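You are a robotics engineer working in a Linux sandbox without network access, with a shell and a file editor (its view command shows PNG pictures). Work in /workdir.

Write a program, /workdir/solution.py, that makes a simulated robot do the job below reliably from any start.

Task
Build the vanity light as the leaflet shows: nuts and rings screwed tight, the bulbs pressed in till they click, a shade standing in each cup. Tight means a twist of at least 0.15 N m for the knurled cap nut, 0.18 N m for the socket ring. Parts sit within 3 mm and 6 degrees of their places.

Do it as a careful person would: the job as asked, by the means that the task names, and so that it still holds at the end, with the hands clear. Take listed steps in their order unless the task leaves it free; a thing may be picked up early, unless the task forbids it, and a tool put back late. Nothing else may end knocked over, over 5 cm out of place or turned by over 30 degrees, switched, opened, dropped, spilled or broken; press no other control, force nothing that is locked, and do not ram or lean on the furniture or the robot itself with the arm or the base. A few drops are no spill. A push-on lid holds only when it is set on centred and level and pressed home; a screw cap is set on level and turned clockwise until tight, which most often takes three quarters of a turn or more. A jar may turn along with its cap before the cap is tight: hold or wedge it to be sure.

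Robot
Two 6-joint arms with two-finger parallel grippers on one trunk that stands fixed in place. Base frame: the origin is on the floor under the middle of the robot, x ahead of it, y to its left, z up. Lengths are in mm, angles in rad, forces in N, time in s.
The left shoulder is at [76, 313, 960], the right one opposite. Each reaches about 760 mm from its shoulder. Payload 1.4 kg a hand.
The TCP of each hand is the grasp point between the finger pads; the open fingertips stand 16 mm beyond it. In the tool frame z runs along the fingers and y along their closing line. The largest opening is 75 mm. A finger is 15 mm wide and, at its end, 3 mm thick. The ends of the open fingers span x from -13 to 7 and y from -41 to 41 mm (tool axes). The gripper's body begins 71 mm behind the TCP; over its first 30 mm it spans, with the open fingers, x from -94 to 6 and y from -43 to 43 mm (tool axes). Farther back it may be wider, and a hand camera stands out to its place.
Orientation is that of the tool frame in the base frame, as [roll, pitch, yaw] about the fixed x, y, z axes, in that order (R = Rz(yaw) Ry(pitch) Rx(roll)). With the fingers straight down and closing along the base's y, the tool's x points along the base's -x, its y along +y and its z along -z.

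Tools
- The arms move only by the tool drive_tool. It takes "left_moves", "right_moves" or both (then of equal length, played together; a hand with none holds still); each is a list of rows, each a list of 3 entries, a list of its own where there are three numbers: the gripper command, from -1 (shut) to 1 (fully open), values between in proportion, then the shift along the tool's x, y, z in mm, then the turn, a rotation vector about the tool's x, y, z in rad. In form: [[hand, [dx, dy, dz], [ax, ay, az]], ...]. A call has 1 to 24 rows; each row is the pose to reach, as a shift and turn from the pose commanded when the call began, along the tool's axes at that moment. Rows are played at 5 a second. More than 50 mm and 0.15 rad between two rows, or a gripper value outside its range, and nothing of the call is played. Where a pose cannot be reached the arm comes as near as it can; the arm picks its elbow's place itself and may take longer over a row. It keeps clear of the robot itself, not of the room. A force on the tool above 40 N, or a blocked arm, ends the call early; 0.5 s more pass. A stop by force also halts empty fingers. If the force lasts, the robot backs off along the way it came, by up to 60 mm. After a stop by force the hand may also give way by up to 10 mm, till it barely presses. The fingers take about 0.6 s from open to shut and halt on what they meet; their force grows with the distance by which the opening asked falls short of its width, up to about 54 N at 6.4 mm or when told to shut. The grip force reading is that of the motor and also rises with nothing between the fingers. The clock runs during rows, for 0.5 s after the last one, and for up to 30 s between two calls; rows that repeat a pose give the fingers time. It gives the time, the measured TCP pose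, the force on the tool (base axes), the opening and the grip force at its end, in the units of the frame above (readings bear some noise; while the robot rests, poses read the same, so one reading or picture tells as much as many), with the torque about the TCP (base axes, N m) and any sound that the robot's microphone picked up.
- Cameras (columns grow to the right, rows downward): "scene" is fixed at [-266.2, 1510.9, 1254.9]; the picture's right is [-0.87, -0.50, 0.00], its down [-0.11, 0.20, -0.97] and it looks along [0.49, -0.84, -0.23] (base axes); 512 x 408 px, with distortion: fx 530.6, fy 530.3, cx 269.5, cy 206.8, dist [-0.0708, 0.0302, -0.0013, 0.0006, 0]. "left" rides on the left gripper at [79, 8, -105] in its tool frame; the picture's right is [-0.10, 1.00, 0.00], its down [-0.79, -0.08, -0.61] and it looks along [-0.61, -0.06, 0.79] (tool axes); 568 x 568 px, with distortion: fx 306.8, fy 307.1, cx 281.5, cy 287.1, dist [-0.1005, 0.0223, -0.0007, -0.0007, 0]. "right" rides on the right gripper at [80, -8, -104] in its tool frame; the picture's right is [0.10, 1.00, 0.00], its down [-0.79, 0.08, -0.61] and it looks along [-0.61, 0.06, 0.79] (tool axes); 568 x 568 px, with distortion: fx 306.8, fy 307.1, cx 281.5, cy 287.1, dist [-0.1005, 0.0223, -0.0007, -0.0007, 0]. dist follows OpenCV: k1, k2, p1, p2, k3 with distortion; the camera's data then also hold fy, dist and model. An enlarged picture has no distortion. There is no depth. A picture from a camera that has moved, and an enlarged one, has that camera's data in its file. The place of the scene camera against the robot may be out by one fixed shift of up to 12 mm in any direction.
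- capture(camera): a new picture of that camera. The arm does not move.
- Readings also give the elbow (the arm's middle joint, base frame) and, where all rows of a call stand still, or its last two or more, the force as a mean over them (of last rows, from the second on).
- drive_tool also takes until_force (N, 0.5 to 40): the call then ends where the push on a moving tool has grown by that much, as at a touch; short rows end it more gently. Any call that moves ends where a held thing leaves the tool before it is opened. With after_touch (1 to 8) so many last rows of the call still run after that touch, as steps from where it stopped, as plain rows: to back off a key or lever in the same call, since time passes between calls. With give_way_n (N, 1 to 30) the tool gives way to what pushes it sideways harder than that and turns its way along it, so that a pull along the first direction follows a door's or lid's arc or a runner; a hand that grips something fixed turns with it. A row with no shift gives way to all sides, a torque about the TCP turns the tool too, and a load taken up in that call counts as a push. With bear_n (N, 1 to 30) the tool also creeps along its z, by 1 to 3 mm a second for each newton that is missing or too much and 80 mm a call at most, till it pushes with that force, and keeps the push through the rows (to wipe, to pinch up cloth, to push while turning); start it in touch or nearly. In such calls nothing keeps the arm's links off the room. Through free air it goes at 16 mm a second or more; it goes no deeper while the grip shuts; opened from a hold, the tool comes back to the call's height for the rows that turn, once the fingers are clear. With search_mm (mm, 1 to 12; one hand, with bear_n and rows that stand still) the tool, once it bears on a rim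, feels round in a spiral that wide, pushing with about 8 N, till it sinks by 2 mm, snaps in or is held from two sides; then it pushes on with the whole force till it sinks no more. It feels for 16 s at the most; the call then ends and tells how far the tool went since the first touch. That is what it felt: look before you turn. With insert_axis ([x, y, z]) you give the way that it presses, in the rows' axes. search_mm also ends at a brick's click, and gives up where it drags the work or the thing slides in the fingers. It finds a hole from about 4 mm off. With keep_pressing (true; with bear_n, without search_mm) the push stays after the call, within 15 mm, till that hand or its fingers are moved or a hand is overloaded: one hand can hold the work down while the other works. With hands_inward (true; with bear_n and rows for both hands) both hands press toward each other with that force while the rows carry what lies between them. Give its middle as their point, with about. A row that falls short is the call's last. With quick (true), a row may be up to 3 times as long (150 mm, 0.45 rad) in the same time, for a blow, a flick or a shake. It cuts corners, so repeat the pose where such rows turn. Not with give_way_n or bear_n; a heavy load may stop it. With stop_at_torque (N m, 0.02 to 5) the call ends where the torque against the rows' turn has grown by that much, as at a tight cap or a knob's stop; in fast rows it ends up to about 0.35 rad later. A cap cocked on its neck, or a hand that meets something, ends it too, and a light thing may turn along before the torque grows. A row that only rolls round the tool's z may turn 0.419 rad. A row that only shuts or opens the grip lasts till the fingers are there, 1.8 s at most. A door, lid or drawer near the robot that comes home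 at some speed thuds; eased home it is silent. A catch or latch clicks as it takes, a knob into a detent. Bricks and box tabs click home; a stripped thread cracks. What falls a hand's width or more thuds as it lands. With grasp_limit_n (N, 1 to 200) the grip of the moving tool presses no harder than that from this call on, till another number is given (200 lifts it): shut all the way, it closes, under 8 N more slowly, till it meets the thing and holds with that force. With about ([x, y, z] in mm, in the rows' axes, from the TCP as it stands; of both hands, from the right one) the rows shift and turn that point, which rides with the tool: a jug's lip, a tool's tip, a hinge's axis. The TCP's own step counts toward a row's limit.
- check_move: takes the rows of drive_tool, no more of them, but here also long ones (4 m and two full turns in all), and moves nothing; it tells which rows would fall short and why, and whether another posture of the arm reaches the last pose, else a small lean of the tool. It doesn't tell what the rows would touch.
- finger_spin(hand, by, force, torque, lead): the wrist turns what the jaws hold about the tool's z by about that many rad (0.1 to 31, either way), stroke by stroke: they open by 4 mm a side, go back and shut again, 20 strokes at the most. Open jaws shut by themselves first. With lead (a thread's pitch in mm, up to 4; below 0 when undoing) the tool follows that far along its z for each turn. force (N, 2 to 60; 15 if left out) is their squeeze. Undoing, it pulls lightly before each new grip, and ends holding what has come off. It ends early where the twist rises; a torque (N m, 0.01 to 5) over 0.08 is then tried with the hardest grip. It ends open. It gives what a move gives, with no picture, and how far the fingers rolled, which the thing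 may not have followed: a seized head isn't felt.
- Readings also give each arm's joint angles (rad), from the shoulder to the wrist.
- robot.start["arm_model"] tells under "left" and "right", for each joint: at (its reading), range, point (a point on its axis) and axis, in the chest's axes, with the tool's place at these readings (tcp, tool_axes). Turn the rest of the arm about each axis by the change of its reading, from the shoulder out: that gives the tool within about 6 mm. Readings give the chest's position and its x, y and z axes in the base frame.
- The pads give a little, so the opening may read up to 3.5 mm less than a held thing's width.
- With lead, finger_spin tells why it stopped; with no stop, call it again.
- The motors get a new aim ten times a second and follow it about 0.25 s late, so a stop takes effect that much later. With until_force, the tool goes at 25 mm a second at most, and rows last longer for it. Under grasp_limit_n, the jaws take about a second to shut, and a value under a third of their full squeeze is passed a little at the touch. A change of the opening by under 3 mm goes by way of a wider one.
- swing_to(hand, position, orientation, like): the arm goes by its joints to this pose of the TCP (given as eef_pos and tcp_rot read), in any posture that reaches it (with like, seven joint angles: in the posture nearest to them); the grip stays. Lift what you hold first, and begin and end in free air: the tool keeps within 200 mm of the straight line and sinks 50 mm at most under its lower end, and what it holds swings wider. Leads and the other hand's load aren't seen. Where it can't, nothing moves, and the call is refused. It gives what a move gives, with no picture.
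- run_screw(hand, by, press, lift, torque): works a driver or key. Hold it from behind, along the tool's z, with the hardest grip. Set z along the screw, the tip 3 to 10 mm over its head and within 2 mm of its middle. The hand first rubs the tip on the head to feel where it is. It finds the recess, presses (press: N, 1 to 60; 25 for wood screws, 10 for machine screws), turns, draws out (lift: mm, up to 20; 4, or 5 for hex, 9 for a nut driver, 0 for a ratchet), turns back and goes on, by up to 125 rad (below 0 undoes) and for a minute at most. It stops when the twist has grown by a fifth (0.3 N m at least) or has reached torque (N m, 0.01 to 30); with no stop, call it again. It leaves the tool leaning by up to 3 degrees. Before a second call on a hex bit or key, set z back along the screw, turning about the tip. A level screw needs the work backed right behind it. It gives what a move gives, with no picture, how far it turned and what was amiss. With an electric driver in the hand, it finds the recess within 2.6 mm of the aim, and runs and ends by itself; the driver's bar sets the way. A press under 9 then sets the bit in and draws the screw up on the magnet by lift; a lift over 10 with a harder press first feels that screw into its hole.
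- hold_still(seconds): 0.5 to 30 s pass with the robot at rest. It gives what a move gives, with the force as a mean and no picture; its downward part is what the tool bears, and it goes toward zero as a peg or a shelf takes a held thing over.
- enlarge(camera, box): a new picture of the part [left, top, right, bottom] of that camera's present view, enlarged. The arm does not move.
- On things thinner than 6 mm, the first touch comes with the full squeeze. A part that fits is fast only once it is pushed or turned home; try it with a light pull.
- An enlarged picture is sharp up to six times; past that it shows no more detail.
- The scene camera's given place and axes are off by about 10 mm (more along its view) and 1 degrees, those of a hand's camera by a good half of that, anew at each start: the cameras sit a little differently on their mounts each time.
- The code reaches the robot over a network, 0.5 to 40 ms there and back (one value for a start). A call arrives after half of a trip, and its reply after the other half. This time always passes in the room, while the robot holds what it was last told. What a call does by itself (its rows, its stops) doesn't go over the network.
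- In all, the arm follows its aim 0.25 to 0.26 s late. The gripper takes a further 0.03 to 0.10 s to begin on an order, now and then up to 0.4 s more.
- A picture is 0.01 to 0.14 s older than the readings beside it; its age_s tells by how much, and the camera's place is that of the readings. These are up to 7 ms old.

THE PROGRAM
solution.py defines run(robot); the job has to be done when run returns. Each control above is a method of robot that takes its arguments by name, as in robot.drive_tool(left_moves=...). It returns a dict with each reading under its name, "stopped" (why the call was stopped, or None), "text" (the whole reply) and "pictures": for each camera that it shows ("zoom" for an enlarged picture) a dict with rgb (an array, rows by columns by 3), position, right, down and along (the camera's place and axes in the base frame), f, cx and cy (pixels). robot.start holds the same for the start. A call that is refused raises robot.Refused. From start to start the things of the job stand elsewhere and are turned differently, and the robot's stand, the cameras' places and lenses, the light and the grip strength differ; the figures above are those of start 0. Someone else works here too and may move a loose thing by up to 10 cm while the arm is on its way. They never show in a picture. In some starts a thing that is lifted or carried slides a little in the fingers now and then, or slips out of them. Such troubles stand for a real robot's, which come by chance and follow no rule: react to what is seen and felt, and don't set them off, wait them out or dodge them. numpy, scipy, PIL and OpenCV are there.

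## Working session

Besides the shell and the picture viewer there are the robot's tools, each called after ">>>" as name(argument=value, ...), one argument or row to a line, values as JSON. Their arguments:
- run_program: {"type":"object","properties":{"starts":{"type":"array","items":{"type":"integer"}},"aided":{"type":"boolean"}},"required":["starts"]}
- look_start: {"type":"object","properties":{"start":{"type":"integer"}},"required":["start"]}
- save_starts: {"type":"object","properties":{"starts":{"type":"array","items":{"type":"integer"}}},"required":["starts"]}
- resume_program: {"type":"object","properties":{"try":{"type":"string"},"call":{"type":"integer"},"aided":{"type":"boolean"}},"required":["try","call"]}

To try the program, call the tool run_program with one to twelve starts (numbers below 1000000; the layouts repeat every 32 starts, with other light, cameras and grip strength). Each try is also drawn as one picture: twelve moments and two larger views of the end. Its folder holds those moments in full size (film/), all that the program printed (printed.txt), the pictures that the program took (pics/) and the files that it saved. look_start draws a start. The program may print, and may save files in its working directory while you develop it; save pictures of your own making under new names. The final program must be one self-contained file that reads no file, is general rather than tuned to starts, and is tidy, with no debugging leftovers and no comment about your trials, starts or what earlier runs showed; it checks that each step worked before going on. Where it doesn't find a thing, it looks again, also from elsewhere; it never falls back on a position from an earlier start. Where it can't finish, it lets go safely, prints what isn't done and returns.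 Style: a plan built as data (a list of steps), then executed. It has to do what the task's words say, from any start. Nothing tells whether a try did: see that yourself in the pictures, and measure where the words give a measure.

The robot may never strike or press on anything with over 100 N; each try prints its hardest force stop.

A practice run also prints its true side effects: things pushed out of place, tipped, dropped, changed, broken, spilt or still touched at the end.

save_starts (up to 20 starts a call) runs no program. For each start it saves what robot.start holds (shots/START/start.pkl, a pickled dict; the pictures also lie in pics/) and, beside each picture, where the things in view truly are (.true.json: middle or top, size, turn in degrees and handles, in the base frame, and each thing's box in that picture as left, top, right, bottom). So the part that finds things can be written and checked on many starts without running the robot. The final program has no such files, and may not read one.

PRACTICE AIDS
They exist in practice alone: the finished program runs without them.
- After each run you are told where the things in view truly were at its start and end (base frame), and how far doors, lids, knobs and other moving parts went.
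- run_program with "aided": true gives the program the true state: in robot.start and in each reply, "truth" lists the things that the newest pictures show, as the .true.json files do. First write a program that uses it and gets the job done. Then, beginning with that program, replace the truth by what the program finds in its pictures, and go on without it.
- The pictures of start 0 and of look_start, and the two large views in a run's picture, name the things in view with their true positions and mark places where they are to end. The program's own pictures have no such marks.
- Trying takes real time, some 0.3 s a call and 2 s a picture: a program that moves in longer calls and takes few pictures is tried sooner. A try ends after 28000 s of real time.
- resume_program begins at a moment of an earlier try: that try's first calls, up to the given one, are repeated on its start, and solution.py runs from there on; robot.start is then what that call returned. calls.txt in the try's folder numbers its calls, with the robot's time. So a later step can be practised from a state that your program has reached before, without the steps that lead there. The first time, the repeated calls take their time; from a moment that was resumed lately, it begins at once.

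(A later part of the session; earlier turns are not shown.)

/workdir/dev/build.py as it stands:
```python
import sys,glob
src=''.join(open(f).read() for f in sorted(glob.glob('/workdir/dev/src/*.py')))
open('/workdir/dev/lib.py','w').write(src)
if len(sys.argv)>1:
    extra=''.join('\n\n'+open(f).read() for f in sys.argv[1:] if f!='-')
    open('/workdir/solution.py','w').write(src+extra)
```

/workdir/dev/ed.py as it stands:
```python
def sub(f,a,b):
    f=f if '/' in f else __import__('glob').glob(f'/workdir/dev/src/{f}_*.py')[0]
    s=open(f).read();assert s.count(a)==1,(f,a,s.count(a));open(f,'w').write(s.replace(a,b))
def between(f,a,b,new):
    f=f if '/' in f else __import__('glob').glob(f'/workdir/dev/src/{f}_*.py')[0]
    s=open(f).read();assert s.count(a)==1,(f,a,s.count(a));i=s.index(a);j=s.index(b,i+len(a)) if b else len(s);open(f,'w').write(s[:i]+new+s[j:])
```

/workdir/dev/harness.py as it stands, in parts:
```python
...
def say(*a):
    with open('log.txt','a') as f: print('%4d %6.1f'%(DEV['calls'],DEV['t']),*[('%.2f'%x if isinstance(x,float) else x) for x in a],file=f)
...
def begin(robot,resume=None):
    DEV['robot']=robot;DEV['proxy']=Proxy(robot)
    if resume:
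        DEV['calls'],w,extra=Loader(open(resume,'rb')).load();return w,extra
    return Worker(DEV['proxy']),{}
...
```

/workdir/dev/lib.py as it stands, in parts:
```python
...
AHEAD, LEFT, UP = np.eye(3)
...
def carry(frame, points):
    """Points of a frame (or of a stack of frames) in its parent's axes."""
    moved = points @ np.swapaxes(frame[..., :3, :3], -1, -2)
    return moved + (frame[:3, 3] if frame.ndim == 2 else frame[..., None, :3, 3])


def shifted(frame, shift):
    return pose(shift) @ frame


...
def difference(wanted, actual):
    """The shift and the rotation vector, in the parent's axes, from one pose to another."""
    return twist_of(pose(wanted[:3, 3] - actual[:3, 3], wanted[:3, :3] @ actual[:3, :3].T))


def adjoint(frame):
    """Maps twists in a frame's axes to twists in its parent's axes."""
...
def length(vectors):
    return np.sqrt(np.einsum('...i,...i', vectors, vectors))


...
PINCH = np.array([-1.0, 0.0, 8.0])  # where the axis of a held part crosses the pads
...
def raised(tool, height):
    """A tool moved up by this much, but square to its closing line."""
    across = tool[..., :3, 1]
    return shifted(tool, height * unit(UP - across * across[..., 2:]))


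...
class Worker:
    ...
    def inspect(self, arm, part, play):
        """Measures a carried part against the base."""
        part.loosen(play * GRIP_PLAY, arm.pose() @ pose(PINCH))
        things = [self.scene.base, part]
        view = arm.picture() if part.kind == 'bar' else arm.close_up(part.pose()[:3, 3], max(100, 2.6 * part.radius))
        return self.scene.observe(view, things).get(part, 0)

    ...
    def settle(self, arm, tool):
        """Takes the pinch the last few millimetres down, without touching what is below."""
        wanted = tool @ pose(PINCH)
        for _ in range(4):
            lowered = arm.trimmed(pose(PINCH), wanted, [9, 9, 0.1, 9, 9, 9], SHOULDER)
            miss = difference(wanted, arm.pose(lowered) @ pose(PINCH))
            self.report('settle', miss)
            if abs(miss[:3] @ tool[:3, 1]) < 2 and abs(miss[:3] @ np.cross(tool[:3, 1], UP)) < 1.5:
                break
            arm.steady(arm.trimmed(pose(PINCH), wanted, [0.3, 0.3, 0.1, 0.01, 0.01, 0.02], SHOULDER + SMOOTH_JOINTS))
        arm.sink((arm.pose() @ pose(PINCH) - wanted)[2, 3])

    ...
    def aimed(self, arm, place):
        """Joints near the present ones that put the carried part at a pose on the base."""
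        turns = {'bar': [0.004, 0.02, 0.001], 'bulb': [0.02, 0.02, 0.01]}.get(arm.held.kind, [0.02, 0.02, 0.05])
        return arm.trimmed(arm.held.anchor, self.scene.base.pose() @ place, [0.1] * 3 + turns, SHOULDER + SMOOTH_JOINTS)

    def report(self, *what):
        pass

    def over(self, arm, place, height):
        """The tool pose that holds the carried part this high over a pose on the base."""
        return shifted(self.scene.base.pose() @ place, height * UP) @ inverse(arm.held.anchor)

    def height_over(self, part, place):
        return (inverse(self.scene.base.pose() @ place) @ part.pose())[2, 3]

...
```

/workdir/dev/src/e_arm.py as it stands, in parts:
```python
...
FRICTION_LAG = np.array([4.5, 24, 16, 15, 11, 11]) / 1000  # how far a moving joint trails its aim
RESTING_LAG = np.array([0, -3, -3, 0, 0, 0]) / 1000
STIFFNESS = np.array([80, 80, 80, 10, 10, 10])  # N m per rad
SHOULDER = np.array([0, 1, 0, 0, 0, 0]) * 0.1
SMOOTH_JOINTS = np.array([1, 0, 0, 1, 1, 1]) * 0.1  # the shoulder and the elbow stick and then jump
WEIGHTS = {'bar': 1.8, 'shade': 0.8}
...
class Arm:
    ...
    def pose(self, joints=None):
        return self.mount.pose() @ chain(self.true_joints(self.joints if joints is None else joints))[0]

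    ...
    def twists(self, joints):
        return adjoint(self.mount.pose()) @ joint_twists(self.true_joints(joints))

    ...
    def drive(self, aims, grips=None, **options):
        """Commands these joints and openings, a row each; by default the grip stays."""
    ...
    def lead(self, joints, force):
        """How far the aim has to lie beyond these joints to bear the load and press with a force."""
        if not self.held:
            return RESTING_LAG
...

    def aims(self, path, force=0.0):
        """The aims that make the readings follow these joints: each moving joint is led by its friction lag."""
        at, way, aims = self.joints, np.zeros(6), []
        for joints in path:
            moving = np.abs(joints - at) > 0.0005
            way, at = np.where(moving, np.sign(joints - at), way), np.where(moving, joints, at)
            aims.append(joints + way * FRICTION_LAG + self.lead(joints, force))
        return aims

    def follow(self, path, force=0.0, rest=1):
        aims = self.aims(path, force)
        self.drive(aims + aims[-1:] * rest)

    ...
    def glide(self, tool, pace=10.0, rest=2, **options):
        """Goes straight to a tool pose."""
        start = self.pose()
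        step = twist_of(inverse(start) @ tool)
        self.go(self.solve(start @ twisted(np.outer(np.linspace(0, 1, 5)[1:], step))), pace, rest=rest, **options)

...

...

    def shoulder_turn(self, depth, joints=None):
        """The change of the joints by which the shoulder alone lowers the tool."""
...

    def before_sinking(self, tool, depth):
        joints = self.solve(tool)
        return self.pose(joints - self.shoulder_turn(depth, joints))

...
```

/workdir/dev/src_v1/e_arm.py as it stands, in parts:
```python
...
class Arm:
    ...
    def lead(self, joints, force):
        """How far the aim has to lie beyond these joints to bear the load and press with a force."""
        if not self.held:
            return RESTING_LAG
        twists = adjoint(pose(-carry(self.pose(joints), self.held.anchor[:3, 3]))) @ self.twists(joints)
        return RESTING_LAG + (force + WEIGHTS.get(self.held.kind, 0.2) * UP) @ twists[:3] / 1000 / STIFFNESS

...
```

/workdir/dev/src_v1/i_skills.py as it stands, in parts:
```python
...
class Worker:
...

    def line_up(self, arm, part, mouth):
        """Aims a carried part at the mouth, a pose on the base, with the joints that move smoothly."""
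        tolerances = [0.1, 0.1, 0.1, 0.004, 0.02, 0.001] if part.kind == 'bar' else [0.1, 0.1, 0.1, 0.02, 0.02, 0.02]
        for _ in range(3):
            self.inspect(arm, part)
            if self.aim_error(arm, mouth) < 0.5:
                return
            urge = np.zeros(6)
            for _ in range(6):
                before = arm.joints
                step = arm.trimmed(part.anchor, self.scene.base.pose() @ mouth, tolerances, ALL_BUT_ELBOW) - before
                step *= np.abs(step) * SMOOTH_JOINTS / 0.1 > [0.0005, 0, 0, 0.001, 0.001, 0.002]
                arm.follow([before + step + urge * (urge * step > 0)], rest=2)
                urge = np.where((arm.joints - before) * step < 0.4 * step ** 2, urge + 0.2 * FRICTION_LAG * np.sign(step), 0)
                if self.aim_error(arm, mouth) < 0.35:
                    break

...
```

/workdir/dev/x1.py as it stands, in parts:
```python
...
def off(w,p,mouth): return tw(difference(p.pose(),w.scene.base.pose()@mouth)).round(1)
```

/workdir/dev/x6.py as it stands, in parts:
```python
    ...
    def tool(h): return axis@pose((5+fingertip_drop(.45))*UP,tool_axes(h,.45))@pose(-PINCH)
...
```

>>> resume_program(
  try="017_start2",
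  call=104,
)

```text
start 2: the program ran to its end; ended at 285 s after 36 calls; force stops 0; side effects: light stem is still touched; picture: runs/019_start2/film.png
truly, at the start (base frame, mm): cover bar middle [311.0, -72.0, 744.0], turned -90.0 degrees; stem sleeve middle [464.0, 122.0, 750.0], turned -61.0 degrees; shade cup middle [336.0, 181.0, 748.0], turned -73.0 degrees; opal shade middle [354.0, -361.0, 782.0], turned 110.0 degrees; stem sleeve middle [423.0, 180.0, 750.0], turned 51.0 degrees; shade cup middle [490.0, 229.0, 748.0], turned 176.0 degrees; opal shade middle [405.0, -282.0, 782.0], turned 171.0 degrees; stem sleeve middle [397.0, -34.0, 750.0], turned -32.0 degrees; shade cup middle [557.0, 145.0, 748.0], turned -96.0 degrees; opal shade middle [692.0, -353.0, 782.0], turned 151.0 degrees; knurled cap nut middle [379.0, 59.0, 749.0], turned 126.0 degrees; knurled cap nut middle [510.0, -293.0, 749.0], turned 124.0 degrees; socket ring middle [455.0, -187.0, 753.0], turned 102.0 degrees; capsule bulb middle [344.0, -298.0, 766.0], turned -115.0 degrees; socket ring middle [390.0, -199.0, 753.0], turned -172.0 degrees; capsule bulb middle [297.0, -300.0, 766.0], turned -137.0 degrees
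truly, at the end (base frame, mm): cover bar middle [540.0, -80.0, 774.0], turned -90.0 degrees; stem sleeve middle [464.0, 122.0, 750.0], turned -61.0 degrees; shade cup middle [336.0, 181.0, 748.0], turned -73.0 degrees; opal shade middle [354.0, -361.0, 782.0], turned 110.0 degrees; stem sleeve middle [423.0, 180.0, 750.0], turned 51.0 degrees; shade cup middle [490.0, 229.0, 748.0], turned 176.0 degrees; opal shade middle [405.0, -282.0, 782.0], turned 171.0 degrees; stem sleeve middle [540.0, -191.0, 857.0], turned -52.0 degrees; shade cup middle [557.0, 145.0, 748.0], turned -96.0 degrees; opal shade middle [692.0, -353.0, 782.0], turned 151.0 degrees; knurled cap nut middle [379.0, 59.0, 749.0], turned 126.0 degrees; knurled cap nut middle [510.0, -293.0, 749.0], turned 124.0 degrees; socket ring middle [455.0, -187.0, 753.0], turned 102.0 degrees; capsule bulb middle [344.0, -298.0, 766.0], turned -115.0 degrees; socket ring middle [390.0, -199.0, 753.0], turned -172.0 degrees; capsule bulb middle [297.0, -300.0, 766.0], turned -137.0 degrees
```

```bash
cd /workdir; W=300 dev/lg 19 2 0 999 " mv |line_up|rub |see"
```

```text
 110 188.6 a dt 3.1 mean [0.8 0.1 -0.3 3.6 -0.4 -0.1 -0.8 0.1 -0.2] sd [1.6 0.8 0.6 4.4 2.7 2.4 1 0.9 0.5]
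 116 207.5 b dt 3.2 mean [0.1 0.1 -0.2 5.1 0.1 1.8 -1.1 -0.2 -0.3] sd [0.8 0.7 0.3 2 3.3 1.3 0.5 0.6 0.3]
 122 226.3 c dt 3.1 mean [0.5 -0.2 -0 2.9 1.9 2.1 -0.7 0.3 -0.1] sd [1 0.5 0.4 1.6 1.6 1.6 0.4 0.6 0.2]
 128 247.7 d dt 3.6 mean [0.1 -0 -0 1.6 0.5 1.4 -0.4 -0 -0.1] sd [1 0.2 0.2 2 1.5 1 0.5 0.4 0.1]
 134 266.5 e dt 3.1 mean [1.8 0.2 -1.4 4.9 -2.3 -0.2 -0.8 0.3 0 ] sd [0.9 1.3 2.5 3.7 3.9 3.4 1.2 0.6 1 ]
 140 285.4 f dt 3.2 mean [0.3 5.3 0.3 3.1 1.5 2.1 -1.3 -0 -2.8] sd [0.9 2.3 2.1 3.5 3 2.3 1 1 1.3]
```

```bash
cd /workdir/dev; python3 - <<'E'
from ed import *
between('e',"    def nudge(self","    def shoulder_turn(",'''    def steady(self, joints):
        """Shakes the smooth joints free of their friction, ever less, so that they come to rest as asked."""
        joints = np.where(SMOOTH_JOINTS, joints, self.joints)
        shake = np.outer(np.r_[np.linspace(2.0, 0.7, 14) * np.resize([1, 1, -1, -1], 14), 0], FRICTION_LAG * (SMOOTH_JOINTS > 0))
        self.drive(joints + self.lead(joints, 0) + shake)

    def slopes(self, point, joints):
        """How a point that rides on the tool moves with each joint."""
        return (adjoint(pose(-carry(self.pose(joints), point))) @ self.twists(joints))[:3]

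''')
between('e',"    def shoulder_turn(","    def before_sinking(",'''    def shoulder_turn(self, depth, joints=None):
        """The change of the joints by which the shoulder alone lowers the tool."""
        return -depth / self.slopes(PINCH, self.joints if joints is None else joints)[2, 1] * (SHOULDER > 0)

''')
between('e',"        twists = adjoint(pose(-carry(self.pose(joints), self.held","    def aims(",'''        slopes = self.slopes(self.held.anchor[:3, 3], joints)
        return RESTING_LAG + (force + WEIGHTS.get(self.held.kind, 0.2) * UP) @ slopes / 1000 / STIFFNESS

''')
sub('i',"arm.nudge(arm.trimmed","arm.steady(arm.trimmed")
between('i',"    def line_up(","    def report(","")
between('i',"    def rub(","",'''    def sweep(self, arm, mouth, reach, push=1.0, zig=1.0, shake=1.0, below=1.0):
        """Sets the carried part down short of the mouth and slides it across in a zigzag, under a light push."""
        centre = self.aimed(arm, shifted(mouth, -below * UP))
        slopes = arm.slopes(arm.held.anchor[:3, 3], centre)
        onward = np.eye(6)[3] * np.sign(slopes[2, 3])
        onward += arm.shoulder_turn(slopes[2] @ onward)
        onward /= length(slopes[:2] @ onward)
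        arm.steady(centre - reach * onward)
        self.report('start', difference(arm.held.pose(), self.scene.base.pose() @ mouth))
        path = centre + np.outer(np.r_[[-reach] * 3, np.linspace(-reach, reach, 20)], onward)
        path[:2, 1] = np.linspace(arm.joints[1], path[2, 1], 4)[1:3]
        sway = FRICTION_LAG * [1, 0, 0, 1.3 * shake, 1, 1.3] + np.eye(6)[4] * zig * (0.012 + 1.5 * reach / length(slopes[:, 4]))
        beat = np.array([np.resize([1, 1, -1, -1], 23)] * 6).T
        beat[:, 3] = np.resize([1, -1], 23)
        beat[:2] = 0
        aims = path + sway * beat + arm.lead(centre, -push * UP) + FRICTION_LAG * (SHOULDER > 0)
        arm.drive(aims)
        self.report('swept', difference(arm.held.pose(), self.scene.base.pose() @ mouth))
        arm.follow([centre + arm.shoulder_turn(3)], rest=2)
''')
E
cat > x8.py <<'E'
@guarded
def run(robot):
    w,e=begin(robot,'/workdir/runs/017_start2/cp/104.pkl');s=w.scene;arm=e['arm'];mouth=e['mouth'];p=arm.held
    for kw in (dict(reach=2.5),dict(reach=2.5,push=2,zig=1.5),dict(reach=2.5,push=.3)):
      for k,d in enumerate([(1,0),(3,0),(1,2),(-1,0),(1,-2)]):
        m=mouth@pose([*d,0]);m=shifted(mouth,np.array([-d[1],d[0],0]));arm.glide(w.over(arm,m,5),10)
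        w.sweep(arm,m,**kw);say('RESULT',kw,d,off(w,p,mouth)[:3])
        arm.glide(raised(arm.pose(),8-w.height_over(p,mouth)),10)
      w.inspect(arm,p,1)
E
python3 build.py harness.py x1.py x8.py
```

```text
(no output)
```

>>> resume_program(
  try="017_start2",
  call=104,
)

```text
start 2: the program ran to its end; ended at 361 s after 78 calls; force stops 0; side effects: light stem is still touched; picture: runs/020_start2/film.png
truly, at the start (base frame, mm): cover bar middle [311.0, -72.0, 744.0], turned -90.0 degrees; stem sleeve middle [464.0, 122.0, 750.0], turned -61.0 degrees; shade cup middle [336.0, 181.0, 748.0], turned -73.0 degrees; opal shade middle [354.0, -361.0, 782.0], turned 110.0 degrees; stem sleeve middle [423.0, 180.0, 750.0], turned 51.0 degrees; shade cup middle [490.0, 229.0, 748.0], turned 176.0 degrees; opal shade middle [405.0, -282.0, 782.0], turned 171.0 degrees; stem sleeve middle [397.0, -34.0, 750.0], turned -32.0 degrees; shade cup middle [557.0, 145.0, 748.0], turned -96.0 degrees; opal shade middle [692.0, -353.0, 782.0], turned 151.0 degrees; knurled cap nut middle [379.0, 59.0, 749.0], turned 126.0 degrees; knurled cap nut middle [510.0, -293.0, 749.0], turned 124.0 degrees; socket ring middle [455.0, -187.0, 753.0], turned 102.0 degrees; capsule bulb middle [344.0, -298.0, 766.0], turned -115.0 degrees; socket ring middle [390.0, -199.0, 753.0], turned -172.0 degrees; capsule bulb middle [297.0, -300.0, 766.0], turned -137.0 degrees
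truly, at the end (base frame, mm): cover bar middle [540.0, -80.0, 774.0], turned -90.0 degrees; stem sleeve middle [464.0, 122.0, 750.0], turned -61.0 degrees; shade cup middle [336.0, 181.0, 748.0], turned -73.0 degrees; opal shade middle [354.0, -361.0, 782.0], turned 110.0 degrees; stem sleeve middle [423.0, 180.0, 750.0], turned 51.0 degrees; shade cup middle [490.0, 229.0, 748.0], turned 176.0 degrees; opal shade middle [405.0, -282.0, 782.0], turned 171.0 degrees; stem sleeve middle [538.0, -191.0, 848.0], turned -52.0 degrees; shade cup middle [557.0, 145.0, 748.0], turned -96.0 degrees; opal shade middle [692.0, -353.0, 782.0], turned 151.0 degrees; knurled cap nut middle [379.0, 59.0, 749.0], turned 126.0 degrees; knurled cap nut middle [510.0, -293.0, 749.0], turned 124.0 degrees; socket ring middle [455.0, -187.0, 753.0], turned 102.0 degrees; capsule bulb middle [344.0, -298.0, 766.0], turned -115.0 degrees; socket ring middle [390.0, -199.0, 753.0], turned -172.0 degrees; capsule bulb middle [297.0, -300.0, 766.0], turned -137.0 degrees
```

```bash
cd /workdir; W=110 dev/lg 20 2 0 999 " mv |line_up|sweep |see"
```

```text
 106 174.9 >> start [-2.55 -0.6 3.22 -0.17 0.54 -0.07]
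 107 180.1 >> swept [-0.64 -2.06 -4.93 -0.19 0.74 -0.47]
 108 181.2 RESULT {'reach': 2.5} (1 0) [0.3 1.3 -3.7]
 111 187.6 >> start [-1.71 -0.8 3.32 -0.14 0.43 -0.06]
 112 192.8 >> swept [-2.2 -2.49 -4.81 -0.4 1.08 -0.54]
 113 193.9 RESULT {'reach': 2.5} (3 0) [0.7 1.2 -3.7]
 116 200.4 >> start [-3.48 -1.19 2.12 -0.24 1.09 -0.03]
 117 205.5 >> swept [-0.69 -3.84 -5.45 -0.97 0.98 -0.7 ]
 118 206.7 RESULT {'reach': 2.5} (1 2) [-0.1 2.2 -3 ]
 121 213.1 >> start [-2.01 0.29 1.63 -0.02 0.64 -0.02]
 122 218.2 >> swept [0.29 -2.02 -0.18 -0.65 0.23 -0.51]
 123 219.4 RESULT {'reach': 2.5} (-1 0) [0 -0.2 -3.4]
 126 225.8 >> start [-2 0.24 3.87 -0.04 0.46 0.09]
 127 230.9 >> swept [-0.62 -0.26 -4.04 -0.16 0.7 -0.44]
 128 232.1 RESULT {'reach': 2.5} (1 -2) [0.3 -0.8 -3.3]
 132 238.7 >> start [-0.83 -0.12 6.84 0.02 0.13 -0.04]
 133 243.9 >> swept [-0.06 -1.99 -5.89 -0.64 0.76 -0.76]
 134 245.0 RESULT {'reach': 2.5 'push': 2 'zig': 1.5} (1 0) [0.7 0.3 -4.5]
 137 251.5 >> start [-2.58 -0.02 1.31 -0.09 0.38 0.18]
 138 256.7 >> swept [-1.97 -2.2 -6.6 -0.29 0.77 -0.62]
 139 257.9 RESULT {'reach': 2.5 'push': 2 'zig': 1.5} (3 0) [1.5 1.4 -4.8]
 142 264.3 >> start [-1.58 -0.91 3.22 -0.19 0.52 -0.2 ]
 143 269.4 >> swept [-0.16 -3.9 -6.05 -0.65 0.82 -0.81]
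 144 270.6 RESULT {'reach': 2.5 'push': 2 'zig': 1.5} (1 2) [0.5 2.2 -4.4]
 147 277.0 >> start [-3.63 -0.54 1.01 -0.22 0.86 0.03]
 148 282.2 >> swept [-0.17 -2.46 -0.54 -0.47 0.27 -0.79]
 149 283.3 RESULT {'reach': 2.5 'push': 2 'zig': 1.5} (-1 0) [-1.2 0.5 -0.1]
 152 289.6 >> start [-1.14 0.35 5.03 -0.03 0.18 0.07]
 153 294.7 >> swept [0.07 -0.28 -4.58 -0.12 0.57 -0.53]
 154 295.9 RESULT {'reach': 2.5 'push': 2 'zig': 1.5} (1 -2) [1.4 -0.9 -2.9]
 158 302.5 >> start [-2.77 -0.89 2.89 -0.19 0.87 -0.16]
 159 307.6 >> swept [-0.24 -1.79 -1.63 -0.17 0.69 -0.71]
 160 308.8 RESULT {'reach': 2.5 'push': 0.3} (1 0) [0.3 1.5 -1.4]
 163 315.0 >> start [-1.85 -0.42 2.66 -0.07 0.14 -0.03]
 164 320.2 >> swept [-0.91 -1.95 -2.27 -0.28 0.3 -0.49]
 165 321.3 RESULT {'reach': 2.5 'push': 0.3} (3 0) [1.3 1.2 -3.7]
 168 327.8 >> start [-0.93 -0.65 3.5 -0.07 0.27 0.09]
 169 332.9 >> swept [0.44 -3.69 -1.3 -0.71 0.32 -0.81]
 170 334.0 RESULT {'reach': 2.5 'push': 0.3} (1 2) [0.2 2.4 -3.6]
 173 340.5 >> start [-3.59 -0.5 1.02 -0.2 0.86 0.02]
 174 345.6 >> swept [-0.24 -0.79 -0.5 -0.19 0.28 -0.44]
 175 346.8 RESULT {'reach': 2.5 'push': 0.3} (-1 0) [-1.5 1 -0.4]
 178 353.0 >> start [-0.93 0.19 4.35 0 0.16 0.04]
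 179 358.2 >> swept [0.47 -0.2 -1.28 0 0.28 -0.39]
 180 359.3 RESULT {'reach': 2.5 'push': 0.3} (1 -2) [0.8 0.7 -1.3]
```

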